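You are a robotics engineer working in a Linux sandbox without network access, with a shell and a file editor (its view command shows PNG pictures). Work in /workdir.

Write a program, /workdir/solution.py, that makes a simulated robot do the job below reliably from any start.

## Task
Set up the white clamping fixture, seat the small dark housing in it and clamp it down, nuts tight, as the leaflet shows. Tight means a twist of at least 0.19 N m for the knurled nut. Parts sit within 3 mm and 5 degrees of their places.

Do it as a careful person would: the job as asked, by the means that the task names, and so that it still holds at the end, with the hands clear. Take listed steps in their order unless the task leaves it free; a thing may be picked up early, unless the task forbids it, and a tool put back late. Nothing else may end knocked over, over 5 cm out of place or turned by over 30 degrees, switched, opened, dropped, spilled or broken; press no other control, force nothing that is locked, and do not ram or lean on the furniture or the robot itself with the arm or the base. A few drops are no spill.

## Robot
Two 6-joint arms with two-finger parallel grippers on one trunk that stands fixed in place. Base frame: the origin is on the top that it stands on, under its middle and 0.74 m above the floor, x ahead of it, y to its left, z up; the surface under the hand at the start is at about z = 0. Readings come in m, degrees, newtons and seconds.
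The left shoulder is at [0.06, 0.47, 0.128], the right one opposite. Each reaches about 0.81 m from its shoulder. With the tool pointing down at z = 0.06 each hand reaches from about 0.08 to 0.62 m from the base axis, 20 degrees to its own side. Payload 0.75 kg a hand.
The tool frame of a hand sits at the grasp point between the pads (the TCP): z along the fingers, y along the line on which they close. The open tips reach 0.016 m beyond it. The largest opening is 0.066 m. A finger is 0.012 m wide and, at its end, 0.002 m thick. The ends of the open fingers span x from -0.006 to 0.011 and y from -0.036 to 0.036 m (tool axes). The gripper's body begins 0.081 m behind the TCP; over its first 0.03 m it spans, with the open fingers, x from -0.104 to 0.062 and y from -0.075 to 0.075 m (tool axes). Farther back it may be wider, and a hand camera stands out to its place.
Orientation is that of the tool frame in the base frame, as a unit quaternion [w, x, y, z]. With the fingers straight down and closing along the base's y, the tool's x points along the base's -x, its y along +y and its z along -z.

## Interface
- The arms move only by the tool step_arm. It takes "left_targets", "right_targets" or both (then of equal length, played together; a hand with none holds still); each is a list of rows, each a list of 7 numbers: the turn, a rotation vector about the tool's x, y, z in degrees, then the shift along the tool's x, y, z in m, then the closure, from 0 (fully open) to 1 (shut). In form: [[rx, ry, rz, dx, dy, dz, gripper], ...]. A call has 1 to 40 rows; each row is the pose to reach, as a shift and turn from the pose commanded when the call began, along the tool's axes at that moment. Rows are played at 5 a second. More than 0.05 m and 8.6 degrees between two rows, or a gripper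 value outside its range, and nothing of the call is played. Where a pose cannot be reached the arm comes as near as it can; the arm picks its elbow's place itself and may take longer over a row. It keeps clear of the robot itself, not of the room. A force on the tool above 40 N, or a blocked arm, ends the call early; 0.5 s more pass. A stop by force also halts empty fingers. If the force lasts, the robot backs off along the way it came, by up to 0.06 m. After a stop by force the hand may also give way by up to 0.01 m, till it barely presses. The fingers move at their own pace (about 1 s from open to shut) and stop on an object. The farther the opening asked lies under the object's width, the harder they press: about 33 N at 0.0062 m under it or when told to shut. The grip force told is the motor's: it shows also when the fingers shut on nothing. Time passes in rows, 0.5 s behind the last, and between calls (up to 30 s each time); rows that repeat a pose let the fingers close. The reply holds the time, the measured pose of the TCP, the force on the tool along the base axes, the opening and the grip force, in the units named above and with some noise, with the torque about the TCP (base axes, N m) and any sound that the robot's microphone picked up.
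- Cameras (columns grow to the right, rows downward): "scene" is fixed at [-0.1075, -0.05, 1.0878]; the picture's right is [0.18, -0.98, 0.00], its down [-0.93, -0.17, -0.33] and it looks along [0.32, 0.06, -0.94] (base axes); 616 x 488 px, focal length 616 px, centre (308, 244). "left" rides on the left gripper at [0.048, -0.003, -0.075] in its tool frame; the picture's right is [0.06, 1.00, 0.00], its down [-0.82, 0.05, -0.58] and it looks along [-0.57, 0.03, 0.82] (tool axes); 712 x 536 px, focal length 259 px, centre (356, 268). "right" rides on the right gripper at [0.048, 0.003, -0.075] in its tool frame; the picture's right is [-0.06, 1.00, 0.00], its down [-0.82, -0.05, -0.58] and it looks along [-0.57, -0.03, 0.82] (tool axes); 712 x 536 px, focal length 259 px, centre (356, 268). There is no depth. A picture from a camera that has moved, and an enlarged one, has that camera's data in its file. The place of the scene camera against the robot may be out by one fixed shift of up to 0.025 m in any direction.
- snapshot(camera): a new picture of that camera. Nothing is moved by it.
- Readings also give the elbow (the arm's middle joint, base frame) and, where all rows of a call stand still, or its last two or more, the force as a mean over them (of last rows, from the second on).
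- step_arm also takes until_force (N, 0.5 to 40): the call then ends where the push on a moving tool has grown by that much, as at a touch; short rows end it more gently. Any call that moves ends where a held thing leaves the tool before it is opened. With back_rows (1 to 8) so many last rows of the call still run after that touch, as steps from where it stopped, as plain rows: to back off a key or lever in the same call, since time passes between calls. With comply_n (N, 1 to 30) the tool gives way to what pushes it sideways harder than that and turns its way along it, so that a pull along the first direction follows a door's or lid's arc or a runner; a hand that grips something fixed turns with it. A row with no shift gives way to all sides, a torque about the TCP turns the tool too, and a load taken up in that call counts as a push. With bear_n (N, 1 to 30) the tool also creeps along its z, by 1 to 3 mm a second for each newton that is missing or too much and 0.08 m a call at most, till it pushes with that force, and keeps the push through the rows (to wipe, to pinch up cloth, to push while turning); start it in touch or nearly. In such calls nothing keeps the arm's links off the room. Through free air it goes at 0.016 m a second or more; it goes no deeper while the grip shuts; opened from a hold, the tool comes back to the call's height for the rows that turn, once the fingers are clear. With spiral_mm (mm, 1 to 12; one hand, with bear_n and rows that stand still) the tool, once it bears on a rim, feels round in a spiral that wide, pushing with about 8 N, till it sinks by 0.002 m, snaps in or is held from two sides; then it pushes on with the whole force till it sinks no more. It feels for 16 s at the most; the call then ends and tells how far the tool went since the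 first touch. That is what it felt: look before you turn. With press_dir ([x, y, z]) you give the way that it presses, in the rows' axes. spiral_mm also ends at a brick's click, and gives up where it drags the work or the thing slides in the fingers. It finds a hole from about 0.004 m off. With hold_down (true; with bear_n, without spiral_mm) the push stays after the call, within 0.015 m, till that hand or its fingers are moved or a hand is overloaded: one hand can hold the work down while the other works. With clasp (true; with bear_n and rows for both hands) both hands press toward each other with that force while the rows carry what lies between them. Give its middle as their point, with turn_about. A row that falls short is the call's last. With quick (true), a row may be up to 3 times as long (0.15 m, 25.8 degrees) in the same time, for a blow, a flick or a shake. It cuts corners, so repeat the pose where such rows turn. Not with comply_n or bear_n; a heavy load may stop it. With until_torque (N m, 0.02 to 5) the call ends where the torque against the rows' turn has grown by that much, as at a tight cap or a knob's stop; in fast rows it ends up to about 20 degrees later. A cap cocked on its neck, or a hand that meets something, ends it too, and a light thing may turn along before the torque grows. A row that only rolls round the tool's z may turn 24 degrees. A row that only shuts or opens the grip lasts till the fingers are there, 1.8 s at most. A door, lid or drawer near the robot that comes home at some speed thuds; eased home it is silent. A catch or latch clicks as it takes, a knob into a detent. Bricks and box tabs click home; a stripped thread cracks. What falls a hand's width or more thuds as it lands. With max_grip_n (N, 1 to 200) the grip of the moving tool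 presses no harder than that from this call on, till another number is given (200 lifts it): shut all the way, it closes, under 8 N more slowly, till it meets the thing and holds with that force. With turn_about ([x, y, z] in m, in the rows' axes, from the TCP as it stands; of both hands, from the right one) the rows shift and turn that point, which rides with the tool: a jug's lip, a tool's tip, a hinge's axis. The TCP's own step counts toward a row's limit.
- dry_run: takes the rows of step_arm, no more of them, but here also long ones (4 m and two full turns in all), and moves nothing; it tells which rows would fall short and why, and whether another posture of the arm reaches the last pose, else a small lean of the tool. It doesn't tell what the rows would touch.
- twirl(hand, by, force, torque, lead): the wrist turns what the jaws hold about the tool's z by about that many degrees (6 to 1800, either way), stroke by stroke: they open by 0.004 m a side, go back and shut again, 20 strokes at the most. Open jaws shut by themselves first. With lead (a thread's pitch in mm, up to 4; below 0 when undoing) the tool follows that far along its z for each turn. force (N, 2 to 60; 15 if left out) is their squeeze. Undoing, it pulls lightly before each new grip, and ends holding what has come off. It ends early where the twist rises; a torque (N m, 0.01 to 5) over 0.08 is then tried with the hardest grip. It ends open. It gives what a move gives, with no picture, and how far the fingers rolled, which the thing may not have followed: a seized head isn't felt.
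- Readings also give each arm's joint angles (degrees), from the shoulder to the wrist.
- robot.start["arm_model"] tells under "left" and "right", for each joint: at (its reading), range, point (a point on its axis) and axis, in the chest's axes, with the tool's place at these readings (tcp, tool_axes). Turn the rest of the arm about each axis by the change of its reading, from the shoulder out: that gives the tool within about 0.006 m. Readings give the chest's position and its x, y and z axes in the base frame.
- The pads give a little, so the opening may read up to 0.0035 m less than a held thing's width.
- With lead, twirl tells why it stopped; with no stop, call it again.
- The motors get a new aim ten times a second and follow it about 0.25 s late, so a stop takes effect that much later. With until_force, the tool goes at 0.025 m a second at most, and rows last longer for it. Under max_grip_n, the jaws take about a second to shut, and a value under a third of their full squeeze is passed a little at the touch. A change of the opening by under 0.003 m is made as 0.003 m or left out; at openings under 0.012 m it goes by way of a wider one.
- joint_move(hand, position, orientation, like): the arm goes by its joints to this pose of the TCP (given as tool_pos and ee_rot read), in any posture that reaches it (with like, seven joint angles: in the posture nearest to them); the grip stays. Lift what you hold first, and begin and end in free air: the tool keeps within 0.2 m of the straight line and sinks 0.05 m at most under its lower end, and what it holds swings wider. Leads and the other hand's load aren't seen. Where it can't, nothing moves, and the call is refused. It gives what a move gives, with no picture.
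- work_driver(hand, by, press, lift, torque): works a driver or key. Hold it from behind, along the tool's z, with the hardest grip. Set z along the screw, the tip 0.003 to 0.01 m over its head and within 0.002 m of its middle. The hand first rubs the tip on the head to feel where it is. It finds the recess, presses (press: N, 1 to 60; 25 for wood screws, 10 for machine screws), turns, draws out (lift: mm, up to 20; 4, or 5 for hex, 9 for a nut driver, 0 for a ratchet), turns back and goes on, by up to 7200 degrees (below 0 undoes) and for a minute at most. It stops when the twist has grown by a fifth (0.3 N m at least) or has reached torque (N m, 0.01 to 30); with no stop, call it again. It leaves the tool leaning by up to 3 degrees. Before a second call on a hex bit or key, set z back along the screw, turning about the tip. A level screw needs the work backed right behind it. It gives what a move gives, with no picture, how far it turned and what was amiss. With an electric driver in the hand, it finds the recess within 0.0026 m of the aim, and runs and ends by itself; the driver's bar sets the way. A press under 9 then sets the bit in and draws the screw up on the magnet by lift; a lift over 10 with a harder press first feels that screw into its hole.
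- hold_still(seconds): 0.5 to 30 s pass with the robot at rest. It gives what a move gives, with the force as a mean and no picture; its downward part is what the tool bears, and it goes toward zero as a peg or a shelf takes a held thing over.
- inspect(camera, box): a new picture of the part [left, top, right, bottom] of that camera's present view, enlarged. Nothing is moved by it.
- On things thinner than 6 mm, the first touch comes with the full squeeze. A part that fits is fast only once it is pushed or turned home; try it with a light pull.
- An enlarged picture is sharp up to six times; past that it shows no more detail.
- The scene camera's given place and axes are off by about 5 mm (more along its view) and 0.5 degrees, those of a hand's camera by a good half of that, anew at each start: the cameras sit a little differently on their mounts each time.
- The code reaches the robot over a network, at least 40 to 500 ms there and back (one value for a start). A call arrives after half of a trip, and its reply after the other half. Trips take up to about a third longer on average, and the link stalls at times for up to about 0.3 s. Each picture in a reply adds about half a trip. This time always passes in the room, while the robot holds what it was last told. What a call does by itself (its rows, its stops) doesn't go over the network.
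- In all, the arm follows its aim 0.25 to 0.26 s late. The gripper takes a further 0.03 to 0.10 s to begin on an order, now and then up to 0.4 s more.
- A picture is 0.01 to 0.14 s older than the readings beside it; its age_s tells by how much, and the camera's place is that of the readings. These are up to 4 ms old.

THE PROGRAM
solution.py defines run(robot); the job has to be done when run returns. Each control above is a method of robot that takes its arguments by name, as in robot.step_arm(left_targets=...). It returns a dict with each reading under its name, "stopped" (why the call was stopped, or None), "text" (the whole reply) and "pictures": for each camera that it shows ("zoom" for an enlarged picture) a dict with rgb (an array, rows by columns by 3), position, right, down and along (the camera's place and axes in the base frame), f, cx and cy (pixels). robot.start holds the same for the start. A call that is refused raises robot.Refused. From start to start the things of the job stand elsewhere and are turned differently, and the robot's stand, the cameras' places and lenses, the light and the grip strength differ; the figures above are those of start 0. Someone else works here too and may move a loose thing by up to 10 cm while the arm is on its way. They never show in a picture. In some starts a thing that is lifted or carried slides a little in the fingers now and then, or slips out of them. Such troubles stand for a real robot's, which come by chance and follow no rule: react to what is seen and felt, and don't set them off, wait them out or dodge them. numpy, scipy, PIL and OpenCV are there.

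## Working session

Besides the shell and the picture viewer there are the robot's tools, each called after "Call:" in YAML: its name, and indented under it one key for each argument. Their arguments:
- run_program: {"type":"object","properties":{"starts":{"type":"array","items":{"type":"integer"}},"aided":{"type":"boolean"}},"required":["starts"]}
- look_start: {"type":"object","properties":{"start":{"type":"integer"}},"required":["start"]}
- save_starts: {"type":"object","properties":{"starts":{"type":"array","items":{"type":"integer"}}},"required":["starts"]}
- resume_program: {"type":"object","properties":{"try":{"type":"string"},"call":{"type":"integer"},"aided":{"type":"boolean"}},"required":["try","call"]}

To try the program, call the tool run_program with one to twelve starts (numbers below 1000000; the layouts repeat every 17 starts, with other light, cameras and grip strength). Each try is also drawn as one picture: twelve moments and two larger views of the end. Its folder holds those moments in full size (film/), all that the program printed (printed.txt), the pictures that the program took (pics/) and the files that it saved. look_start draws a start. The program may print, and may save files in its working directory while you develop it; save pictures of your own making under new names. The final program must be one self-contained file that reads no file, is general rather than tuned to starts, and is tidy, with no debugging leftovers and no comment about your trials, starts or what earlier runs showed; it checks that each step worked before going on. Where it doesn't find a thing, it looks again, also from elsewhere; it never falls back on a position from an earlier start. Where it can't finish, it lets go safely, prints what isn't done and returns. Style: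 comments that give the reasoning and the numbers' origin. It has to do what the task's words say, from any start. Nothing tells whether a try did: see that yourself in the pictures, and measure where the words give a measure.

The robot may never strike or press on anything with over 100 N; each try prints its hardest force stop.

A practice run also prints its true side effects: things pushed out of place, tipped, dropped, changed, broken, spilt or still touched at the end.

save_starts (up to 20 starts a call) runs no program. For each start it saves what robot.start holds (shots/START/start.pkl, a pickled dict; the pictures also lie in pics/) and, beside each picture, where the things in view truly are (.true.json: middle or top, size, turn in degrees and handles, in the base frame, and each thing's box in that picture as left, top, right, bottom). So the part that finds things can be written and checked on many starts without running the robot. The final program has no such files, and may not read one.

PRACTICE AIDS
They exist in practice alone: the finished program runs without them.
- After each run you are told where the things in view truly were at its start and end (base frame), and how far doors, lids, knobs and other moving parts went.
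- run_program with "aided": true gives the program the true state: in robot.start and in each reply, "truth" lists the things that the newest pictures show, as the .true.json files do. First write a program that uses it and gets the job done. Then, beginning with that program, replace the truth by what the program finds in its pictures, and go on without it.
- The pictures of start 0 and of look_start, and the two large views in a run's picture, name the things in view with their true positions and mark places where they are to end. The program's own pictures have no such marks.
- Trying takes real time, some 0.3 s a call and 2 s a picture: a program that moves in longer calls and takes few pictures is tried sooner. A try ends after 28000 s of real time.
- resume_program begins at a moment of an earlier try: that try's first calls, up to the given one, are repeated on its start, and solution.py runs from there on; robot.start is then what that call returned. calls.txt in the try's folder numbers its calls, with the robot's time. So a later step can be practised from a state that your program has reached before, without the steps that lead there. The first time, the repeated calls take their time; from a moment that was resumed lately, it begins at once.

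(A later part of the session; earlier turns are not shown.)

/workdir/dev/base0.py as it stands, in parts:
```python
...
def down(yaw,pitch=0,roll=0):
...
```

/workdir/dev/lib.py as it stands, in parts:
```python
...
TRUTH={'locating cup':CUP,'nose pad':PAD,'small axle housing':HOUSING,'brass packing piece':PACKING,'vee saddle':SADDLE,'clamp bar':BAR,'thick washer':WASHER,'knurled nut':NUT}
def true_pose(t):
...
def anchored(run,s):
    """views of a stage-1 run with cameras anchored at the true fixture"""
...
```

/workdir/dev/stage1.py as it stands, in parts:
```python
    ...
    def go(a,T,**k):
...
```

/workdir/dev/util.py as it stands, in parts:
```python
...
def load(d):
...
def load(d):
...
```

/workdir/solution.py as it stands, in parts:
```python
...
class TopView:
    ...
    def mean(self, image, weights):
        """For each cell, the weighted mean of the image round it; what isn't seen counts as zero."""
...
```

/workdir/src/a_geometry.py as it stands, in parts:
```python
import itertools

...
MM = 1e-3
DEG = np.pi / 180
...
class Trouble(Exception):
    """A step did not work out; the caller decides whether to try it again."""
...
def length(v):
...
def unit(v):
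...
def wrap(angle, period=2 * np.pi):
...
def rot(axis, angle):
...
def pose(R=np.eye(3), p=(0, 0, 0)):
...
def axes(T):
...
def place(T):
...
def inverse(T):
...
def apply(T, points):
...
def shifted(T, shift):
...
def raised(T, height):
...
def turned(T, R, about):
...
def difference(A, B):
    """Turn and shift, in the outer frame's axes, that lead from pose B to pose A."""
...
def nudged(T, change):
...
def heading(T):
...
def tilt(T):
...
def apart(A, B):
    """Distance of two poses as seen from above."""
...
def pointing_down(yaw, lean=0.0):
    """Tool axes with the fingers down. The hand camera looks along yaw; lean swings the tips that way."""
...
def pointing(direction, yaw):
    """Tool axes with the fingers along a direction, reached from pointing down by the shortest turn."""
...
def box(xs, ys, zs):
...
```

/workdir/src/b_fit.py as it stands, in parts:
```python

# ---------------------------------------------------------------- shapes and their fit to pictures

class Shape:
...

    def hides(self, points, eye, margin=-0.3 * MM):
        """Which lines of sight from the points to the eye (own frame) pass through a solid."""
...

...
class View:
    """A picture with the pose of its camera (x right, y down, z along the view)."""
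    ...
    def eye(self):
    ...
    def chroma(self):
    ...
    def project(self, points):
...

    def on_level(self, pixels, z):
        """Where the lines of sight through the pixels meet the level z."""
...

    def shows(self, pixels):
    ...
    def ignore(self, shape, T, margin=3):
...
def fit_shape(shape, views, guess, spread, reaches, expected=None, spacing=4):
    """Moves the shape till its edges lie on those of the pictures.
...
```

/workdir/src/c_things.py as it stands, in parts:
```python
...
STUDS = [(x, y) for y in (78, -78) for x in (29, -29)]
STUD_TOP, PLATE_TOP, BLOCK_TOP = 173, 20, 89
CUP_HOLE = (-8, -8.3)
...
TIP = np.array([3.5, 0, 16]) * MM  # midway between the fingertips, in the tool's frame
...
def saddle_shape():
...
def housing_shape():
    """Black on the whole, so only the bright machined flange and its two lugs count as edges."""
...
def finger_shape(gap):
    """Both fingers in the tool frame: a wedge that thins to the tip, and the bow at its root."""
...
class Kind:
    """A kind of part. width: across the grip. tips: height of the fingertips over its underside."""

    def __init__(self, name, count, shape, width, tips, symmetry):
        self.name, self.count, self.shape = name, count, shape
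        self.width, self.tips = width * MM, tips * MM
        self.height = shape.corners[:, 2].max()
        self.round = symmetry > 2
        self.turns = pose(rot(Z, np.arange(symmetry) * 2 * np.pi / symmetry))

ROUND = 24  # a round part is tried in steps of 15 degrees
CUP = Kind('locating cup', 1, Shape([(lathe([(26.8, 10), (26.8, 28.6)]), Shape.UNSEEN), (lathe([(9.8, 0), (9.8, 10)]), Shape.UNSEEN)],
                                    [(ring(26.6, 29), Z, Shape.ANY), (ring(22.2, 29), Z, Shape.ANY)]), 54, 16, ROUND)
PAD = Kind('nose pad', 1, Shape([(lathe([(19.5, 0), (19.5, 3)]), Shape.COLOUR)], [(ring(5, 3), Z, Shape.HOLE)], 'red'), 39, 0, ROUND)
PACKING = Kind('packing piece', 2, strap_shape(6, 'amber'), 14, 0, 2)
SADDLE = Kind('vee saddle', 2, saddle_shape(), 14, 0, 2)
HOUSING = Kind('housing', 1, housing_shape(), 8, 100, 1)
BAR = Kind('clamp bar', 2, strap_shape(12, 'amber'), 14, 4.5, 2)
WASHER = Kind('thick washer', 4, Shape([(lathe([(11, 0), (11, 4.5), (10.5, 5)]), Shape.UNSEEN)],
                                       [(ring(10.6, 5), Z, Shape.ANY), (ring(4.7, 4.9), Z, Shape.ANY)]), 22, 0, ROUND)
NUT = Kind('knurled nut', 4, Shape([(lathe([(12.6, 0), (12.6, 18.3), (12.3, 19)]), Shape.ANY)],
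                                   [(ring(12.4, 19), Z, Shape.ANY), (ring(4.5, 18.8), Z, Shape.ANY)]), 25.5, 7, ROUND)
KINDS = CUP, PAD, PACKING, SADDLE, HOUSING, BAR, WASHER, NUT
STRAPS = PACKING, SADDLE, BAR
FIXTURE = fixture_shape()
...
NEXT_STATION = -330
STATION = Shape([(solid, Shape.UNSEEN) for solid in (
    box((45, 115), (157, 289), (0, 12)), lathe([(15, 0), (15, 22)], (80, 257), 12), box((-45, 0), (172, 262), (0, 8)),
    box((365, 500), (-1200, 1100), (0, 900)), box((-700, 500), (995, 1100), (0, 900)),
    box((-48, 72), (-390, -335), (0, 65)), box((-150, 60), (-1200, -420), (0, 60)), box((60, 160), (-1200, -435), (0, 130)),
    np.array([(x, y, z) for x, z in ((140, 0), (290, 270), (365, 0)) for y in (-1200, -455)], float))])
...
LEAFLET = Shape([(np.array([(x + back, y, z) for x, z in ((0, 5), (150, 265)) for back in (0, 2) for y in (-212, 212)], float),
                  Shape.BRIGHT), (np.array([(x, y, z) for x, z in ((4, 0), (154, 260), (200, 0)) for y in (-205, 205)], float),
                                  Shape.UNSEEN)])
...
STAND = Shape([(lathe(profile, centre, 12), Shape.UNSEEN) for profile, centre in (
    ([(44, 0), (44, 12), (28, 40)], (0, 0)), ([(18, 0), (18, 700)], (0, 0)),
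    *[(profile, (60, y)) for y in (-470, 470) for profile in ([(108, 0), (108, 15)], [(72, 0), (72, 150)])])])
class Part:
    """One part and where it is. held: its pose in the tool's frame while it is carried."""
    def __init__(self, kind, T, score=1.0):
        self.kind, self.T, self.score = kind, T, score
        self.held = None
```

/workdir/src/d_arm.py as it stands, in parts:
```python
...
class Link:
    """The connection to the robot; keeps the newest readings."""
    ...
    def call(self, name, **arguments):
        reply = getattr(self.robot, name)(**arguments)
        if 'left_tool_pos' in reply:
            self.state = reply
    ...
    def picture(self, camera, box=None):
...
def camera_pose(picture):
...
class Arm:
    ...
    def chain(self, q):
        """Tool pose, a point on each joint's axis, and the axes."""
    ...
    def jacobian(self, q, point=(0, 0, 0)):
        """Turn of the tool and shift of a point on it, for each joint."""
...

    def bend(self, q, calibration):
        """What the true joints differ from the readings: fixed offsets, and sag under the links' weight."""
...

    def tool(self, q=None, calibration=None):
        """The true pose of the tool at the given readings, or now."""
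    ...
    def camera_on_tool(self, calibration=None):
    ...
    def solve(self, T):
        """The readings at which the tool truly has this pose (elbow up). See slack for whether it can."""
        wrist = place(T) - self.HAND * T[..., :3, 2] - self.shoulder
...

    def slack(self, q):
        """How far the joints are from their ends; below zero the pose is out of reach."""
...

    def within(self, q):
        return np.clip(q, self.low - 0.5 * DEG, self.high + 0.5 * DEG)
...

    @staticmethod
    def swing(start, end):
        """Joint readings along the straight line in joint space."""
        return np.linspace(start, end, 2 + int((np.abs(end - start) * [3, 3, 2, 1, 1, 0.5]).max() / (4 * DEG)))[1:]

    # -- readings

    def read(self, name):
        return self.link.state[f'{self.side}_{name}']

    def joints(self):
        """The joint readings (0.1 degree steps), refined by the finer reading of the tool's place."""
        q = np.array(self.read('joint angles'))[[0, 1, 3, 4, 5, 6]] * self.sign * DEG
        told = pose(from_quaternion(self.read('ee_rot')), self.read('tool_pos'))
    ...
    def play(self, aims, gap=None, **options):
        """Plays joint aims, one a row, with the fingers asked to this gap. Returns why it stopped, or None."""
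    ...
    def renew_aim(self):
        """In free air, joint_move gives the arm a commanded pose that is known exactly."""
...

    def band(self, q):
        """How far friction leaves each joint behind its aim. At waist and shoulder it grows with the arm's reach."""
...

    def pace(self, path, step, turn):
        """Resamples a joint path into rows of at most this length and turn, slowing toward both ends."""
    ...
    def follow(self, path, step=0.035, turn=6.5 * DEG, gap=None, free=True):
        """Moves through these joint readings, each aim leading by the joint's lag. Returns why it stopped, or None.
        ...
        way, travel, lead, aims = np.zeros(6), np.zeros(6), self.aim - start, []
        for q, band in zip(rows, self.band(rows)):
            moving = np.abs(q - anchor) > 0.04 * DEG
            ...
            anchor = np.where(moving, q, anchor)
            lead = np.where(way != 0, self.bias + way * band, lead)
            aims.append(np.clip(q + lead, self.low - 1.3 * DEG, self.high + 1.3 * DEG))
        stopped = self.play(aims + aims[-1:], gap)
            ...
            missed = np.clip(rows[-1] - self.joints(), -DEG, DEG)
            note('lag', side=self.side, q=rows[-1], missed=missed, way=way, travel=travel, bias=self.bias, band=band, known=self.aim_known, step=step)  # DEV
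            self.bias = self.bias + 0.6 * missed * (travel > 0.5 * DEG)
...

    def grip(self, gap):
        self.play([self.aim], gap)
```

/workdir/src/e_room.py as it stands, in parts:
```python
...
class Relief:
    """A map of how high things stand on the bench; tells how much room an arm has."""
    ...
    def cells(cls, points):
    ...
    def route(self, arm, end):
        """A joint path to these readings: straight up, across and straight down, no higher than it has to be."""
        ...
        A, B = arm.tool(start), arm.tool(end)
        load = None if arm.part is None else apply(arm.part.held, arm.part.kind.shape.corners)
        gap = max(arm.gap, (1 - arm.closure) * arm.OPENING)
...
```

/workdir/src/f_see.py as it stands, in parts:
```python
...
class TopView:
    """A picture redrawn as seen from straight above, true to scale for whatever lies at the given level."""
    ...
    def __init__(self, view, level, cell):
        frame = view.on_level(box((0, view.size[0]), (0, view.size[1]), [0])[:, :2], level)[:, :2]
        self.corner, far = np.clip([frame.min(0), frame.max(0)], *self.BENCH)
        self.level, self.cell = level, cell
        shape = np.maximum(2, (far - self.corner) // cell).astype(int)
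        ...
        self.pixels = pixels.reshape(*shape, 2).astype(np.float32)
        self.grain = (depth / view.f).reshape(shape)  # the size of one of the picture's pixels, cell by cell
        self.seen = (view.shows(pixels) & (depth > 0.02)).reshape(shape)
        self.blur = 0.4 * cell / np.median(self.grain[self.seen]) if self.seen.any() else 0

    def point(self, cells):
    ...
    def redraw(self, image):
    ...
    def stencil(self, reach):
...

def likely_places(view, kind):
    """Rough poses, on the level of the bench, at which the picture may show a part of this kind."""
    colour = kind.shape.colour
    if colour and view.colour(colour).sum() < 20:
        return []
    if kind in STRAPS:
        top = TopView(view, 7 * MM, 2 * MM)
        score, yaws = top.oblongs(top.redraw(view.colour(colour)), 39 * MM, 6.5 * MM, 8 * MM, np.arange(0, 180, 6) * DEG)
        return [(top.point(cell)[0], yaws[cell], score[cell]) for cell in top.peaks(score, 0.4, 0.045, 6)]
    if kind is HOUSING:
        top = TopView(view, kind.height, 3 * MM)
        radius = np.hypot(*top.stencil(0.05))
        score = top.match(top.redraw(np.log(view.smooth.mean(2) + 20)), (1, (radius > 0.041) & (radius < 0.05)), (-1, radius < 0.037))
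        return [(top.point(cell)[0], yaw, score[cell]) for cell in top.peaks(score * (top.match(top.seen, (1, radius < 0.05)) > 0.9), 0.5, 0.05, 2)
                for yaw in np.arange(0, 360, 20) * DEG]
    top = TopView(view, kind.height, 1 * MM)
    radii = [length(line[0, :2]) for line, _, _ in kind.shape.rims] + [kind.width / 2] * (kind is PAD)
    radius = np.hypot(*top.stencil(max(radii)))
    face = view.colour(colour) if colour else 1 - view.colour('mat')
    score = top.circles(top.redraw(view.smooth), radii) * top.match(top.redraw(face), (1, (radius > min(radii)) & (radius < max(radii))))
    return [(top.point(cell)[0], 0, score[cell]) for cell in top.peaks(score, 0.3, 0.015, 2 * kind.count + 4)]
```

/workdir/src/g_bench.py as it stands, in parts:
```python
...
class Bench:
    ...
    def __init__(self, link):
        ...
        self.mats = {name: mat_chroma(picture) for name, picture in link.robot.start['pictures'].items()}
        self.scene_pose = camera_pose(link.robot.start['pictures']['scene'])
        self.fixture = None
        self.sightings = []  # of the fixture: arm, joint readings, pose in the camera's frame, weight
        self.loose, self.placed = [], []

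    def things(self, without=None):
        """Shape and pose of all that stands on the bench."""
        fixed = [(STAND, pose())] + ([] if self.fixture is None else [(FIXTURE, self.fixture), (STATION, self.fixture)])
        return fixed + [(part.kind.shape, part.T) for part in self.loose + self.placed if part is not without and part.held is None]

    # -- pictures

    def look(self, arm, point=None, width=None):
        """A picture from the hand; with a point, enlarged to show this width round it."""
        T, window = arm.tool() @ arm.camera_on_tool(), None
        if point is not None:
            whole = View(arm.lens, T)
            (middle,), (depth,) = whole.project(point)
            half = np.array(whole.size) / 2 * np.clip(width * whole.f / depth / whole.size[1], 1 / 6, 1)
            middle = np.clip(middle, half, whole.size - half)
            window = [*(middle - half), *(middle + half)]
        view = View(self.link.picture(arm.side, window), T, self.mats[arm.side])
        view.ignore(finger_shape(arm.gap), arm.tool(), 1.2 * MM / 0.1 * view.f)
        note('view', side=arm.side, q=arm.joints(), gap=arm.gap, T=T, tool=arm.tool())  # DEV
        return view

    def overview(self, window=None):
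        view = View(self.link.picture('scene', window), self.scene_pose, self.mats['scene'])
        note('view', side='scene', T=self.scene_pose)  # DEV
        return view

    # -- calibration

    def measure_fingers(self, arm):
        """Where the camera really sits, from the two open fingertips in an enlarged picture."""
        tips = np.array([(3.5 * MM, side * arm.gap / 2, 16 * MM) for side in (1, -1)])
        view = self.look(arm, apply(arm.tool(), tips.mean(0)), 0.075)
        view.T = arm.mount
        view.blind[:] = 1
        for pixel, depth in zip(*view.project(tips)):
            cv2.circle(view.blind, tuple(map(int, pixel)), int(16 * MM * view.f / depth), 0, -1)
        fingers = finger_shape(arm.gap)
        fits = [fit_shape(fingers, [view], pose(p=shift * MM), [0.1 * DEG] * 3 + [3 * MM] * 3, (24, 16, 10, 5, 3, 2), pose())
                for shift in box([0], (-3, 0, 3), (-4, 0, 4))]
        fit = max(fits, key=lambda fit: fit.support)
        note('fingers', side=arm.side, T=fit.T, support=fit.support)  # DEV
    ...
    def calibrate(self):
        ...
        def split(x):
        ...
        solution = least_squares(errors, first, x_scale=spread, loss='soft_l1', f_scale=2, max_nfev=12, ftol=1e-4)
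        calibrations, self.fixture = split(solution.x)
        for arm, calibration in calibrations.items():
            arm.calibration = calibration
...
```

```bash
cd /workdir && python - <<'E'
p='src/d_arm.py'; s=open(p).read()
old=s[s.index("    def bend(self"):s.index("    def tool(self")]
s=s.replace(old,'''    @staticmethod
    def weight(q):
        """The links' moments about shoulder and elbow, in N m."""
        at_elbow = 3.5 * np.sin(q[..., 1] + q[..., 2])
        return at_elbow + 6.2 * np.sin(q[..., 1] + 11.2 * DEG), at_elbow

    def bend(self, q, calibration):
        """What the true joints differ from the readings: fixed offsets, and sag under the links' weight."""
        sag = np.zeros_like(q)
        sag[..., 1:3] = np.stack(self.weight(q), -1) * calibration[6:8]
        return calibration[:6] + sag

''')
old=s[s.index("    def slack(self"):s.index("    def within(")]
s=s.replace(old,'''    def ease(self, q):
        """1 or more where all joints are comfortably far from their ends, below zero where the pose is out of reach."""
        return np.minimum((q - self.low) / [5, 8, 22, 12, 12, 15], (self.high - q) / [5, 6, 12, 12, 8, 15]).min(-1) / DEG

''').replace("See slack for","See ease for")
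old=s[s.index("    def band(self"):s.index("    def pace(")]
s=s.replace(old,'''    def droop(self, q):
        """The part of the links' weight that the motors leave to their springs, as an angle to aim higher by."""
        at_shoulder, at_elbow = self.weight(q)
        droop = np.zeros_like(q)
        droop[..., 1], droop[..., 2] = 0.55 - 0.17 * at_shoulder - 0.16 * at_elbow, 1.19 - 0.49 * at_elbow
        return droop * DEG

    def band(self, q):
        """How far friction leaves each joint behind its aim. At waist and shoulder it grows with the arm's reach."""
        reach = length(self.chain(q)[1][3][..., :2] - self.shoulder[:2])
        return (np.array([0.16, 0.1, 0.45, 0.15, 0.13, 0.25]) + np.multiply.outer(reach, [0.3, 1.05, 0, 0, 0, 0])) * DEG

''')
s=s.replace("for q, band in zip(rows, self.band(rows)):","for q, band, droop in zip(rows, self.band(rows), self.droop(rows)):").replace("self.bias + way * band, lead)","self.bias + droop + way * band, lead)")
s=s.replace("self.low - 1.3 * DEG, self.high + 1.3 * DEG","self.low - 1.3 * DEG, self.high + 1.3 * DEG")
s=s.replace("note('lag', side=self.side,","note('lag', side=self.side, lead=self.aim - self.joints(), held=self.part and self.part.kind.name,")
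old=s[s.index("    def grip(self"):]
s=s.replace(old,'''    def trim(self, T, point, tolerance):
        """Brings a point of the tool over where it is at pose T. The wrist alone does it: its friction costs least."""
        for _ in range(3):
            q = self.joints()
            error = np.r_[difference(T, self.tool(q))[2], (apply(T, point) - apply(self.tool(q), point))[:2]]
            note('trim', error=error)  # DEV
            if length(error[1:]) < tolerance and abs(error[0]) < tolerance / 0.04:
                break
            scale = np.array([0.04, 1, 1])  # a turn counts as much as it moves the end of a strap
            A = np.vstack([self.jacobian(q, point)[2:5, 3:] * scale[:, None], 0.008 * np.eye(3)])
            change = np.linalg.lstsq(A, np.r_[error * scale, 0, 0, 0], rcond=None)[0]
            if self.follow([self.within(q + np.r_[0, 0, 0, np.clip(change, -2 * DEG, 2 * DEG)])], free=False):
                break

    def grip(self, gap):
        self.play([self.aim], gap)
''')
open(p,'w').write(s)

p='src/b_fit.py'; s=open(p).read()
s=s.replace('''    def hides(self''','''    @functools.cached_property
    def skin(self):
        """Points all over the surface, some 6 mm apart."""
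        points = []
        for corners, _ in self.solids:
            for triangle in corners[ConvexHull(corners).simplices]:
                n = 1 + int(length(triangle - np.roll(triangle, 1, 0)).max() / (4 * MM))
                points.append(np.array([(i, j, n - i - j) for i in range(n + 1) for j in range(n + 1 - i)]) @ triangle / n)
        points = np.vstack(points)
        return points[np.unique(np.rint(points / (6 * MM)), axis=0, return_index=True)[1]]

    def hides(self''')
s=s.replace('''    def on_level(self''','''    def pixels_for(self, sizes, point):
        """How many pixels these sizes (mm) take up at a point; at least two."""
        return np.maximum(2, np.rint(np.array(sizes) * MM * self.f / max(self.project(point)[1][0], 0.03))).astype(int)

    def window(self, point, width):
        """The box to enlarge so that this width round a point is seen; the pictures stay sharp up to six times."""
        (middle,), (depth,) = self.project(point)
        half = np.array(self.size) / 2 * np.clip(width * self.f / max(depth, 0.03) / self.size[1], 1 / 6, 1)
        middle = np.clip(middle, half, self.size - half)
        return [*(middle - half), *(middle + half)]

    def on_level(self''')
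open(p,'w').write(s)
p='src/a_geometry.py'; s=open(p).read()
s=s.replace("import itertools","import functools\nimport itertools")
open(p,'w').write(s)
p='src/e_room.py'; s=open(p).read()
s=s.replace("arm.part.kind.shape.corners","arm.part.kind.shape.skin")
open(p,'w').write(s)

p='src/c_things.py'; s=open(p).read()
s+='''

class Seat:
    """Where a part belongs, in the fixture's frame.

    Heights are those of the part's underside: at the hover it is free of everything, at the entry it meets
    what guides it, and at the release the fingers let go.
    """

    def __init__(self, kind, centre, z, entry, hover=None, release=None, yaw=0):
        self.kind, self.T = kind, pose(rot(Z, yaw * DEG), np.r_[centre, z] * MM)
        self.entry = (entry - z) * MM
        self.hover = self.entry + 14 * MM if hover is None else (hover - z) * MM
        self.release = 0.5 * MM if release is None else (release - z) * MM


# In the leaflet's order. The fingers don't fit into the cup, so the pad is let go in its mouth; over a packing
# piece the hand's body would come down on the studs, so it slides the last 4 mm by itself.
SEATS = [Seat(CUP, CUP_HOLE, 10, PLATE_TOP), Seat(PAD, CUP_HOLE, 24, 39, release=39),
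         *[Seat(PACKING, (0, y), BLOCK_TOP, STUD_TOP, release=BLOCK_TOP + 4) for y in (78, -78)],
         *[Seat(SADDLE, (0, y), 95, STUD_TOP, release=97) for y in (78, -78)],
         Seat(HOUSING, (0.2, -2.8), 27, 39, hover=105, yaw=-90),
         *[Seat(BAR, (0, y), 146, STUD_TOP) for y in (78, -78)],
         *[Seat(WASHER, stud, 158, STUD_TOP, release=159.5) for stud in STUDS],
         *[Seat(NUT, stud, 163, STUD_TOP, release=169) for stud in STUDS]]
'''
s=s.replace("""        self.width, self.tips = width * MM, tips * MM
""","""        self.width, self.tips = width * MM, tips * MM
        self.gap = min(self.width + (22 if symmetry == 1 else 14) * MM, 0.066)  # of the fingers on their way down
        self.size = 2 * length(shape.corners[:, :2]).max()
""").replace("housing_shape(), 8, 100, 1)","housing_shape(), 8, 104, 1)")
open(p,'w').write(s)

p='src/f_see.py'; s=open(p).read()
s=s.replace('''        self.grain = (depth / view.f).reshape(shape)  # the size of one of the picture's pixels, cell by cell
        self.seen = (view.shows(pixels) & (depth > 0.02)).reshape(shape)
        self.blur = 0.4 * cell / np.median(self.grain[self.seen]) if self.seen.any() else 0
''','''        grain = (depth / view.f).reshape(shape)  # the size of one of the picture's pixels, cell by cell
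        self.seen = view.shows(pixels).reshape(shape) & (grain > 0.02 / view.f) & (grain < 1.6 * cell)
        self.blur = 0.4 * cell / np.median(grain[self.seen]) if self.seen.any() else 0
''').replace("""        self.corner, far = np.clip([frame.min(0), frame.max(0)], *self.BENCH)
""","""        self.corner, far = np.clip([frame.min(0), frame.max(0)], *self.BENCH)
""")
old=s[s.index("def likely_places"):]
s=s.replace(old,'''def likely_places(view, kind):
    """Where the picture may show the top of such a part if it stood on the mat: point, yaw and how well it matches."""
    colour = kind.shape.colour
    if colour and view.colour(colour).sum() < 20:
        return []
    if kind in STRAPS:
        top = TopView(view, 7 * MM, 2 * MM)
        score, yaws = top.oblongs(top.redraw(view.colour(colour)), 39 * MM, 6.5 * MM, 8 * MM, np.arange(0, 180, 6) * DEG)
        return [(top.point(cell)[0], yaws[cell], score[cell]) for cell in top.peaks(score, 0.45, 0.04, 6)]
    if kind is HOUSING:
        # A bright flange round a dark hollow.
        top = TopView(view, kind.height, 3 * MM)
        radius = np.hypot(*top.stencil(0.05))
        score = top.match(top.redraw(np.log(view.smooth.mean(2) + 20)), (1, (radius > 0.041) & (radius < 0.05)), (-1, radius < 0.037))
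        whole = top.match(top.seen, (1, radius < 0.05)) > 0.9
        return [(top.point(cell)[0], 0, 1) for cell in top.peaks(score * whole, 0.5, 0.05, 2)]
    top = TopView(view, kind.height, 1 * MM)
    radii = [length(line[0, :2]) for line, _, _ in kind.shape.rims] + [kind.width / 2] * (kind is PAD)
    radius = np.hypot(*top.stencil(max(radii)))
    face = view.colour(colour) if colour else 1 - np.max([view.colour(name) for name in View.COLOURS], 0)
    score = top.circles(top.redraw(view.smooth), radii) * top.match(top.redraw(face), (1, (radius > min(radii)) & (radius < max(radii))))
    return [(top.point(cell)[0], 0, score[cell]) for cell in top.peaks(score, 0.3, 0.015, kind.count + 4)]


def fit_part(view, kind, guesses, spread, expected=None):
    """The best of the fits that begin at these poses."""
    sizes = (8, 5, 3, 2, 1.2, 0.8) if kind is HOUSING else (3, 2, 1.2, 0.8, 0.5)
    fits = [fit_shape(kind.shape, [view], T, spread, view.pixels_for(sizes, apply(T, kind.height * Z)), expected) for T in guesses]
    return max(fits, key=lambda fit: fit.support)


def fit_resting(view, kind, point, yaw, ground, closely):
    """Fits a part that is seen at this point and rests on the mat, a rack or the plate."""
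    pixel = view.project(point)[0]
    floors = [ground.height(view.on_level(pixel, point[2] + level)[0]) for level in np.arange(24, -1, -2) * MM]
    floor = next((floor for floor, level in zip(floors, np.arange(24, -1, -2) * MM) if level - MM <= floor < 0.03), 0)
    if kind is HOUSING:
        floor = min(floor, 8 * MM)  # on the plate it stands in the waiting hole
    T = pose(rot(Z, yaw), np.r_[view.on_level(pixel, point[2] + floor)[0, :2], floor])
    if kind is HOUSING:
        T = fit_part(view, kind, T @ pose(rot(Z, np.arange(0, 360, 20) * DEG)), [0.002, 0.002, 0.2, 0.006, 0.006, 0.004]).T
    slant = 0.01 if closely else 0.002
    fit = fit_part(view, kind, [T], [slant, slant, 0.2, 0.005, 0.005, 0.004 if kind is HOUSING else 0.0015])
    if closely and kind in STRAPS and fit.support < 0.85:
        # A strap may lean on a rack or lie on its side.
        rolled = pose(rot(Z, yaw) @ rot(X, np.array([0, 20, -20, 45, -45, 68, -68, 90, -90]) * DEG))
        middle = np.r_[0, 0, min(kind.height / 2, 6 * MM)]
        guesses = [shifted(R, view.on_level(pixel, level - (apply(R, kind.shape.corners - middle)[:, 2]).min())[0] - apply(R, middle))
                   for R in rolled for level in {0, floor / 2, floor, 3 * MM}]
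        leaning = fit_part(view, kind, guesses, [0.15, 0.15, 0.15, 0.005, 0.005, 0.004])
        fit = leaning if leaning.support > fit.support + 0.05 else fit
    return fit


def redness(view, T, kind):
    """Of an amber strap's face. Brass shows about 0.58, the yellow of a bar about 0.4."""
    pixels = view.project(apply(T, box(np.linspace(-0.02, 0.02, 21), (-0.003, 0, 0.003), [kind.height])))[0]
    column, row = np.rint(pixels[view.shows(pixels)]).astype(int).T
    amber = view.colour('amber')[row, column] > 0.5
    return np.median(view.chroma()[0][row, column][amber]) if amber.any() else 0.48


def find_parts(view, kind, ground, closely=False):
    """All parts of a kind that the picture shows, the surest first. ground: the relief of what they may lie on."""
    parts = []
    for point, yaw, match in likely_places(view, kind):
        fit = fit_resting(view, kind, point, yaw, ground, closely)
        score = fit.support
        if kind in STRAPS and not closely:
            score = (match + fit.support) / 2  # from afar the colour tells more than the outline of a leaning strap
        if kind in (PACKING, BAR):
            other = BAR if kind is PACKING else PACKING
            lead = fit.support - fit_resting(view, other, point, yaw, ground, closely).support
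            if lead * (2 if closely else 0.5) + 6 * (redness(view, fit.T, kind) - 0.48) * (1 if kind is PACKING else -1) < 0:
                continue
        note('found', kind=kind.name, T=fit.T, support=fit.support, match=match, closely=closely)  # DEV
        if score >= kind.sure and fit.points >= 16:
            parts.append(Part(kind, fit.T, score * match))
    return sorted(parts, key=lambda part: -part.score)
''')
open(p,'w').write(s)
p='src/c_things.py'; s=open(p).read()
s=s.replace("def __init__(self, name, count, shape, width, tips, symmetry):\n        self.name, self.count, self.shape = name, count, shape","def __init__(self, name, count, shape, width, tips, symmetry, sure):\n        self.name, self.count, self.shape, self.sure = name, count, shape, sure")
s=s.replace("54, 16, ROUND)","54, 16, ROUND, 0.6)").replace("39, 0, ROUND)","39, 0, ROUND, 0.4)").replace("'amber'), 14, 0, 2)","'amber'), 14, 0, 2, 0.45)").replace("saddle_shape(), 14, 0, 2)","saddle_shape(), 14, 0, 2, 0.45)").replace("8, 104, 1)","8, 104, 1, 0.6)").replace("14, 4.5, 2)","14, 4.5, 2, 0.45)").replace("22, 0, ROUND)","22, 0, ROUND, 0.8)").replace("25.5, 7, ROUND)","25.5, 7, ROUND, 0.62)")
s=s.replace('"""A kind of part. width: across the grip. tips: height of the fingertips over its underside."""','''"""A kind of part.

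    width: across the grip. tips: height of the fingertips over its underside. symmetry: how many turns about
    its upright axis look alike. sure: the share of its outline that a picture has to confirm.
    """''')
open(p,'w').write(s)

p='src/g_bench.py'; s=open(p).read()
old=s[s.index("    def things(self"):s.index("    # -- calibration")]
s=s.replace(old,'''    def things(self, without=None):
        """Shape and pose of all that stands on the bench."""
        fixed = [(STAND, pose())]
        if self.fixture is not None:
            fixed += [(FIXTURE, self.fixture), (STATION, self.fixture), (LEAFLET, self.fixture @ self.leaflet)]
        return fixed + [(part.kind.shape, part.T) for part in self.loose + self.placed if part is not without and part.held is None]

    def ground(self):
        return Relief([(FIXTURE, self.fixture), (STATION, self.fixture)])

    def spare(self, kind):
        """The loose parts of a kind, no more of them than there are."""
        missing = kind.count - sum(part.kind is kind for part in self.placed)
        return sorted((part for part in self.loose if part.kind is kind), key=lambda part: -part.score)[:missing]

    def lacking(self, kinds):
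        return [kind for kind in kinds if len(self.spare(kind)) + sum(part.kind is kind for part in self.placed) < kind.count]

    # -- pictures

    def look(self, arm, point=None, width=None):
        """A picture from the hand; with a point, enlarged to show this width round it."""
        T = arm.tool() @ arm.camera_on_tool()
        window = None if point is None else View(arm.lens, T).window(point, width)
        view = View(self.link.picture(arm.side, window), T, self.mats[arm.side])
        view.ignore(finger_shape(arm.gap), arm.tool(), view.pixels_for([0.7], place(arm.tool()))[0])
        note('view', side=arm.side, q=arm.joints(), gap=arm.gap, T=T, tool=arm.tool())  # DEV
        return view

    def overview(self, point=None, width=None):
        window = None if point is None else View(self.link.robot.start['pictures']['scene'], self.scene_pose).window(point, width)
        view = View(self.link.picture('scene', window), self.scene_pose, self.mats['scene'])
        note('view', side='scene', T=self.scene_pose)  # DEV
        return view

    def take_stock(self, view, kinds):
        """Adds the loose parts that a picture shows. The big, plain ones come first and then hide their lookalikes."""
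        ground = self.ground()
        for shape, T in [(STAND, pose()), (LEAFLET, self.fixture @ self.leaflet)] + [(part.kind.shape, part.T) for part in self.placed]:
            view.ignore(shape, T)
        for kind in (HOUSING, PAD, SADDLE, BAR, PACKING, CUP, NUT, WASHER):
            for part in find_parts(view, kind, ground) if kind in kinds else []:
                if apply(inverse(self.fixture), place(part.T))[1] > NEXT_STATION * MM:
                    self.add(part)
            for part in self.spare(kind):
                if kind is HOUSING:
                    view.ignore(kind.shape, part.T, view.pixels_for([6], place(part.T))[0])

    def add(self, part):
        """Of two finds in one place the surer one stays."""
        rivals = [other for other in self.loose if apart(part.T, other.T) < (part.kind.width + other.kind.width) / 2 * 0.8
                  + 0.015 * (part.kind is other.kind and not part.kind.round)]
        if all(part.score > other.score for other in rivals):
            self.loose = [other for other in self.loose if other not in rivals] + [part]

    def fit_fixture(self, view, spread=(0.3 * DEG,) * 3 + (2 * MM,) * 3, reaches=(8, 5, 3, 2, 2)):
        for part in self.placed + self.spare(HOUSING):
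            view.ignore(part.kind.shape, part.T)
        return fit_shape(FIXTURE, [view], self.fixture, spread, reaches)

''')
s=s.replace("        self.fixture = None\n","        self.fixture = None\n        self.leaflet = pose(p=(0.12, 0.12, 0))  # in the fixture's frame\n")
s=s.replace("""        calibrations, self.fixture = split(solution.x)
""","""        calibrations, fixture = split(solution.x)
        change, self.fixture = fixture @ inverse(self.fixture), fixture
        self.scene_pose = change @ self.scene_pose
        for part in self.loose + self.placed:
            part.T = change @ part.T
""")
open(p,'w').write(s)
E
cat > src/h_plan.py <<'E'


# ---------------------------------------------------------------- choosing hand, grip and posture
# Every choice gets a cost: about 1 for something awkward, infinite for what can't be done.

LEANS = np.array([0, 3, 6, 9, 13, 18, 24, 30, 37, 44, -3, -6, -9, -13, -18, -24, -30, -37, -44]) * DEG
TIP_CORNERS = np.array([(-1.5, 0, 16), (8.5, 0, 16)]) * MM
LOOK_BACK = 0.045  # the hand looks at a part from this far behind its grip
RELAY = 2.5  # the cost of putting a part down on the mat to take it anew


def grips(kind):
    """The ways to hold a part, as poses of the tool in its frame. The tool may lean about the fingers' line."""
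    leans = LEANS[np.abs(LEANS) < 10 * DEG] if kind is HOUSING else LEANS
    R = pointing_down(0, leans)
    corners = R @ TIP_CORNERS.T
    lower = TIP_CORNERS[corners[:, 2].argmin(1)]
    # A nut has to sit on the axis that the wrist spins about. A far leaning finger grips with its lower corner.
    middle = np.array([0 if kind is NUT else 2.5, 0, 16]) * MM
    touch = (R @ (middle + 0.6 * np.clip(np.abs(leans) / (20 * DEG) - 0.5, 0, 1)[:, None] * (lower - middle))[..., None])[..., 0]
    poses = pose(R, np.c_[-touch[:, :2], kind.tips - corners[:, 2].min(1)])
    if kind is HOUSING:
        # It is wider than the hand opens, so it is taken by its wall, where the fingers' line passes over its middle.
        sites = [pose(rot(Z, (yaw + turn) * DEG), np.r_[site, 0] * MM)
                 for site, yaw in (((16.5, 37.7), -25.3), ((16.5, -38), 26.5)) for turn in (0, 180)]
        return np.concatenate([site @ poses for site in sites])
    return poses


def slant(tools):
    """How far the fingers are from pointing straight down."""
    return np.pi - tilt(tools)


def effort(arm, relief, tools, shifts, gap):
    """The cost of each tool pose, and of the same poses shifted: for joints near their ends and for little room."""
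    q = arm.solve(np.stack([shifted(tools, shift) for shift in shifts], -3))
    ease = arm.ease(q).min(-1)
    cost = np.where(ease < 0, np.inf, 2 * (1 - np.minimum(ease, 1)) ** 2)
    able = np.isfinite(cost)
    if able.any():
        room = relief.room(arm, q[able].reshape(-1, 6), gap).reshape(-1, len(shifts)).min(1)
        cost[able] += np.where(room < 0, np.inf, np.interp(room, Relief.MARGINS, (3, 1.5, 0.7, 0.3, 0.1, 0)))
    return cost + 0.1 * np.abs(q[..., 0, 5] - arm.joints()[5])


def picks(arm, relief, part):
    """Tool poses that grip the part, and their costs: a row for each of its grips."""
    kind, T, roll = part.kind, part.T, 0
    if tilt(T) > 14 * DEG:
        # A strap that leans far or lies on its side is taken across its width as seen from above.
        roll = np.arctan2(T[2, 1], T[2, 2])
        corners = apply(T, kind.shape.corners)
        T = pose(rot(Z, heading(T)), np.r_[(corners.min(0) + corners.max(0))[:2] / 2, corners[:, 2].min()])
    ways, extra = [pose()], [0]
    if kind in STRAPS:
        # Rolling the hand sideways helps with its reach, and gets a finger under a leaning strap.
        best = 0 if abs(roll) > 60 * DEG else np.clip(0.6 * roll, -20 * DEG, 20 * DEG)
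        choices = list(itertools.product(np.array([0, 7, -7, 14, -14, 21, -21]) * DEG, (0, 2.5 * MM)))
        ways = [raised(turned(pose(), rot(X, angle), kind.tips * Z), lift + (kind.width / 2 + 3 * MM) * abs(np.sin(angle)))
                for angle, lift in choices]
        extra = [((angle - best) / (12 * DEG)) ** 2 + lift / (2 * MM) for angle, lift in choices]
    tools = T @ (np.array(ways)[:, None] @ kind.turns).reshape(-1, 4, 4) @ grips(kind)[:, None]
    cost = effort(arm, relief, tools, (0, -LOOK_BACK * tools[..., :3, 2]), kind.gap)
    return tools, cost + np.repeat(extra, len(kind.turns)) + (slant(tools) / (30 * DEG)) ** 2


def placings(arm, relief, seat, fixture, held):
    """Tool poses that have the part in its seat, and their costs: a row for each way that it may lie in the hand."""
    kind = seat.kind
    tools = fixture @ seat.T @ kind.turns @ inverse(held)[:, None]
    cost = effort(arm, relief, tools, np.outer(np.linspace(seat.release, seat.hover, 3), Z), min(kind.width + 8 * MM, arm.OPENING))
    # The wrist turns a nut about the tool's axis, so that has to be near the stud's.
    sideways = np.abs(tools[..., 2, 1]) / np.sin(8 * DEG)
    return tools, cost + (slant(tools) / ((6 if kind is NUT else 18) * DEG)) ** 2 + sideways ** 2


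def cheapest(tools, cost):
    index = np.unravel_index(cost.argmin(), cost.shape)
    return tools[index], cost[index]


def choose(bench, seat):
    """The arm and the part for a seat, what each of its grips costs later on, and which arm seats such a part best."""
    relief, held = Relief(bench.things()), inverse(grips(seat.kind))
    later = {arm: placings(arm, relief, seat, bench.fixture, held)[1].min(1) for arm in bench.arms}
    seater = min(bench.arms, key=lambda arm: later[arm].min())
    options = []
    for part in bench.spare(seat.kind):
        relief = Relief(bench.things(without=part))
        for arm in bench.arms:
            onward = np.minimum(later[arm], later[seater].min() + RELAY)
            options.append(((picks(arm, relief, part)[1].min(1) + onward).min() + part.failures, arm, part, onward))
    cost, arm, part, onward = min(options, key=lambda option: option[0], default=(np.inf,) * 4)
    if not np.isfinite(cost):
        raise Trouble(f'no way to bring a {seat.kind.name} to its place')
    return arm, part, onward, seater, later[seater].min() + RELAY


def resting_place(bench, arm, taker):
    """A tool pose that stands the held part on free mat, where the taker can get at it from straight above."""
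    part, relief = arm.part, Relief(bench.things())
    kind = part.kind
    spots = box(np.arange(0.1, 0.5, 0.01), np.arange(-0.42, 0.43, 0.01), [0])
    free = cv2.distanceTransform((relief.maps[0] == 0).astype(np.uint8), cv2.DIST_L2, 5) * relief.CELL
    free = free[tuple(relief.cells(spots).T)] - kind.size / 2
    cost = np.where(free < 0.008, np.inf, np.clip(1 - free / 0.04, 0, 1) ** 2 * 3) + length(spots - place(part.T))
    for hand, weight in ((arm, 1), (taker, 3)):
        outward = np.arctan2(*(spots - hand.shoulder)[:, 1::-1].T)
        cost += weight * np.clip(1.5 - hand.ease(hand.solve(pose(pointing_down(outward), spots + 0.06 * Z))), 0, None) ** 2
    chosen = []
    while len(chosen) < 8 and np.isfinite(cost.min()):
        chosen.append((spots[cost.argmin()], cost.min()))
        cost[length(spots - chosen[-1][0]) < 0.025] = np.inf
    # A strap that lies rolled in the hand needn't be set down level: from up to 50 degrees it falls flat.
    rolls = np.array([0, 15, -15, 30, -30, 42, -42, 50, -50] if kind in STRAPS else [0]) * DEG
    tools = pose(rot(Z, np.arange(0, 360, 15) * DEG) @ rot(X, rolls)[:, None]) @ inverse(part.held)
    lowest = np.vstack([apply(part.held, kind.shape.corners), *[TIP_CORNERS + k * arm.gap / 2 * Y for k in (1, -1)]])
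    tools = raised(tools, -apply(tools, lowest)[..., 2].min(-1))
    extra = (rolls[:, None] / (25 * DEG)) ** 2 + (tools[..., 2, 1] / np.sin(25 * DEG)) ** 2
    options = []
    for spot, cost in chosen:
        there = shifted(tools, spot)
        options.append(cheapest(there, cost + extra + effort(arm, relief, there, (0, 0.03 * Z), kind.gap - 4 * MM)))
    T, cost = min(options, key=lambda option: option[1], default=(None, np.inf))
    if not np.isfinite(cost):
        raise Trouble(f'no place to put the {kind.name} down')
    return T


def viewpoint(bench, point, distance):
    """An arm, and a pose from which its camera has the point just in front of the fingertips."""
    relief = Relief(bench.things())
    tools = shifted(WASHER.turns @ grips(WASHER)[:, None] @ pose(p=-distance * Z), point)
    options = [(arm, *cheapest(tools, effort(arm, relief, tools, [0], 0.066) + (slant(tools) / (20 * DEG)) ** 2)) for arm in bench.arms]
    arm, T, cost = min(options, key=lambda option: option[2])
    return (arm, T) if np.isfinite(cost) else (None, None)
E
sed -i 's/^        self.held = None$/        self.held = None\n        self.failures = 0/' src/c_things.py
cat > src/i_job.py <<'E'


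# ---------------------------------------------------------------- the job

class Job:
    def __init__(self, robot):
        self.link = Link(robot)
        self.bench = Bench(self.link)
        self.parked = set()
        self.open_seats = list(SEATS)

    # -- moving

    def checked(self, arm, stopped):
        """Raises Trouble if a move was cut short or the part in the hand is gone."""
        if arm.part is not None and (arm.gap < 0.3 * min(arm.part.kind.width, 0.012) or 'left the' in (stopped or '')):
            part, arm.part = arm.part, None
            self.bench.loose.remove(part)
            self.lost_near = place(arm.tool()) * (1, 1, 0)
            raise Trouble(f'the {part.kind.name} slipped out of the hand ({stopped})')
        if stopped:
            raise Trouble(f'the {arm.side} arm stopped: {stopped}')

    def line(self, arm, T, step=0.02, **options):
        self.checked(arm, arm.line(T, step, **options))

    def travel(self, arm, T, gap=None):
        """Takes the tool to a pose by a free way. Only one arm is out at a time; the other waits beside its foot."""
        for other in self.bench.arms:
            if other is not arm and self.parked:
                self.park(other)
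        self.parked.discard(arm)
        arm.renew_aim()
        self.checked(arm, arm.follow(Relief(self.bench.things()).route(arm, arm.within(arm.solve(T))), gap=gap))

    def park(self, arm):
        if arm not in self.parked:
            arm.renew_aim()
            T = pose(pointing_down(arm.outward * 10 * DEG), (0.28, arm.outward * 0.52, 0.28))
            self.checked(arm, arm.follow(Relief(self.bench.things()).route(arm, arm.solve(T))))
            self.parked.add(arm)

    # -- getting to know the bench

    def get_ready(self):
        bench = self.bench
        for arm in bench.arms:
            self.park(arm)
            bench.measure_fingers(arm)
        view = bench.overview()
        fit = find_fixture(view)
        if fit.support < 0.55:
            raise Trouble('the fixture is not to be seen')
        bench.fixture = pose(rot(Z, heading(fit.T)), place(fit.T) * (1, 1, 0))
        view.T = bench.scene_pose = bench.fixture @ inverse(fit.T) @ view.T
        leaflet = find_leaflet(view, bench.fixture)
        if leaflet.support > 0.6:
            bench.leaflet = inverse(bench.fixture) @ leaflet.T
        for arm in bench.arms:
            self.calibrate(arm)
        self.search(KINDS)

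    def calibrate(self, arm):
        """Looks at the fixture from six quite different postures, and learns from that where the hand truly is."""
        bench, good = self.bench, 0
        # Turn of the waist from the fixture, how far short of it and how high the wrist is, and the camera's yaw.
        for side, short, height, yaw in ((0, 0.04, 0.5, 0), (-16, 0.03, 0.43, 10), (0, 0.2, 0.4, -50),
                                         (16, 0.02, 0.44, -90), (-6, 0.03, 0.43, -160), (4, 0.02, 0.46, 45)):
            middle = apply(bench.fixture, 0.05 * Z)
            way = (middle - arm.shoulder) * (1, 1, 0)
            radius = min(length(way), np.sqrt(0.6 ** 2 - (height - arm.shoulder[2]) ** 2)) - short
            wrist = (arm.shoulder + radius * rot(Z, side * arm.outward * DEG) @ unit(way)) * (1, 1, 0) + height * Z
            R = pointing(middle - wrist, heading(bench.fixture) + yaw * arm.outward * DEG)
            T = pose(R, wrist + arm.HAND * R[:, 2])
            if Relief(bench.things()).room(arm, arm.within(arm.solve(T))[None], arm.gap)[0] < 0.015:
                continue
            self.travel(arm, T)
            view = bench.look(arm)
            fit = bench.fit_fixture(view, [3 * DEG] * 3 + [0.02] * 3, (24, 16, 12, 8, 5, 3, 2))
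            if fit.support < 0.65 or not good:
                fit = max(fit, find_fixture(view, bench.fixture), key=lambda fit: fit.support)
            if fit.support > 0.6 and fit.points > 150:
                bench.sight(arm, view, fit)
                bench.calibrate()
                good += 1
        if good < 3:
            raise Trouble(f'the {arm.side} hand does not see the fixture')

    def search(self, kinds, near=None):
        """Looks for the missing parts of these kinds: with the scene camera, then with the hands from place to place."""
        bench = self.bench
        for arm in bench.arms:
            self.park(arm)
        for point in box((0.12, 0.42), (-0.42, -0.14, 0.14, 0.42), [0]):
            bench.take_stock(bench.overview(point, 0.42), kinds)
        # First where the robot's head, the studs and the housing hide most from the scene camera.
        places = np.vstack([box([0.1], (0.12, -0.12), [0]), apply(bench.fixture, box([0.11], (0.1, -0.2), [0])),
                            box((0.2, 0.42), (0.35, -0.35, 0.1, -0.1, 0.5, -0.5), [0]), box([0.03], (0.28, -0.28), [0])])
        if near is not None:
            places = np.vstack([near, places[length(places - near).argsort()]])
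        for point in places:
            if not bench.lacking(kinds):
                break
            arm, T = viewpoint(bench, point, 0.19)
            if arm is not None:
                self.travel(arm, T, arm.OPENING)
                bench.take_stock(bench.look(arm), bench.lacking(kinds))

    # -- handling a part

    def look_at_load(self, arm, anew=False):
        """Measures how the part lies in the hand; it may have turned as the fingers shut, or slid since."""
        part, tool = arm.part, arm.tool()
        kind, T = part.kind, tool @ part.held
        view = self.bench.look(arm, apply(T, kind.height * Z), min(1.15 * kind.size + 0.02, 0.17))
        # Between the pads it can turn about the fingers' line and slide along them, and little else.
        grip = apply(tool, TIP - 0.003 * Z)
        freedom = np.block([[axes(tool), np.zeros((3, 3))], [np.cross(axes(tool).T, place(T) - grip).T, axes(tool)]])
        freedom = freedom * np.r_[np.array([4, 6, 3]) * DEG, np.array([3, 0.5, 1.5]) * MM]
        spread = freedom @ freedom.T
        fit = fit_part(view, kind, [T], spread)
        if fit.support < 0.75:
            changes = [(0, turn, 0, shift, 0, 0) for turn, shift in ((1.2, 0), (-1.2, 0), (3, 0), (-3, 0), (0, 1.3), (0, -1.3))]
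            guesses = [nudged(T, freedom @ change) for change in np.array(changes)]
            if anew and kind is not HOUSING:
                roll = np.arctan2(part.held[1, 2], -part.held[2, 2])
                guesses += [turned(T, rot(tool[:3, 0], flat - roll), apply(T, kind.height / 2 * Z))
                            for flat in ([0] if abs(roll) < 14 * DEG else [0, roll / 2, np.sign(roll) * np.pi / 2])]
            fit = max(fit, fit_part(view, kind, guesses, spread), key=lambda fit: fit.support)
        note('load', kind=kind.name, before=part.held, after=inverse(tool) @ fit.T, support=fit.support, gap=arm.gap)  # DEV
        if fit.support > 0.35:
            part.held = inverse(tool) @ fit.T
        part.T = tool @ part.held
        return fit.support > 0.35

    def pick(self, arm, part, onward):
        """onward: what each of the part's grips will cost later on."""
        bench, kind = self.bench, part.kind
        for attempt in range(3):
            tools, cost = picks(arm, Relief(bench.things(without=part)), part)
            T, cost = cheapest(tools, cost + onward[:, None])
            if not np.isfinite(cost):
                raise Trouble(f'the {arm.side} hand can not get at the {kind.name}')
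            behind = T @ pose(p=-LOOK_BACK * Z)
            move = difference(behind, arm.tool())
            if attempt and length(move[3:]) < 0.015 and length(move[:3]) < 12 * DEG:
                break
            self.travel(arm, behind, arm.OPENING if kind is HOUSING else kind.gap)
            view = bench.look(arm, apply(part.T, kind.height * Z), kind.size + 0.04)
            found = [seen for seen in find_parts(view, kind, bench.ground(), closely=True) if apart(seen.T, part.T) < 0.025]
            if not found and kind is HOUSING:
                found = [seen for seen in [fit_part(view, kind, [part.T], [0.02, 0.02, 0.1, 0.005, 0.005, 0.004])] if seen.support > 0.6]
            if not found:
                bench.loose.remove(part)
                self.lost_near = place(part.T) * (1, 1, 0)
                raise Trouble(f'the {kind.name} is not where it was seen')
            note('pick', kind=kind.name, before=part.T, after=found[0].T, tool=T)  # DEV
            part.T = found[0].T
        # Stop just over the part, correct, then go down. For a thin part the tips come down on what it lies on.
        over = kind.height - kind.tips + 3 * MM
        self.line(arm, raised(T, over), gap=kind.gap)
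        arm.trim(raised(T, over), TIP, 0.7 * MM if kind.round else 1.2 * MM)
        touch = 1.5 * MM if kind.tips < 2 * MM else 0
        self.line(arm, raised(arm.tool(), apply(T, TIP)[2] - apply(arm.tool(), TIP)[2] - touch), 0.008, free=False)
        arm.grip(kind.width - 4 * MM if kind is PAD else 0)
        note('grip', kind=kind.name, want=T, got=arm.tool(), gap=arm.gap, force=arm.read('grasp_force'))  # DEV
        if not 0.3 * min(kind.width, 0.012) < arm.gap < kind.width + 5 * MM or arm.read('grasp_force') < 3:
            part.failures += 1
            raise Trouble(f'the fingers shut to {arm.gap / MM:.0f} mm on the {kind.name}')
        held = inverse(arm.tool()) @ part.T
        middle = apply(held, kind.height / 2 * Z) if kind is not HOUSING else apply(held, apply(inverse(part.T) @ T, TIP))
        arm.part, part.held = part, shifted(held, -middle[1] * Y)
        self.line(arm, raised(arm.tool(), 0.015), 0.008, free=False)
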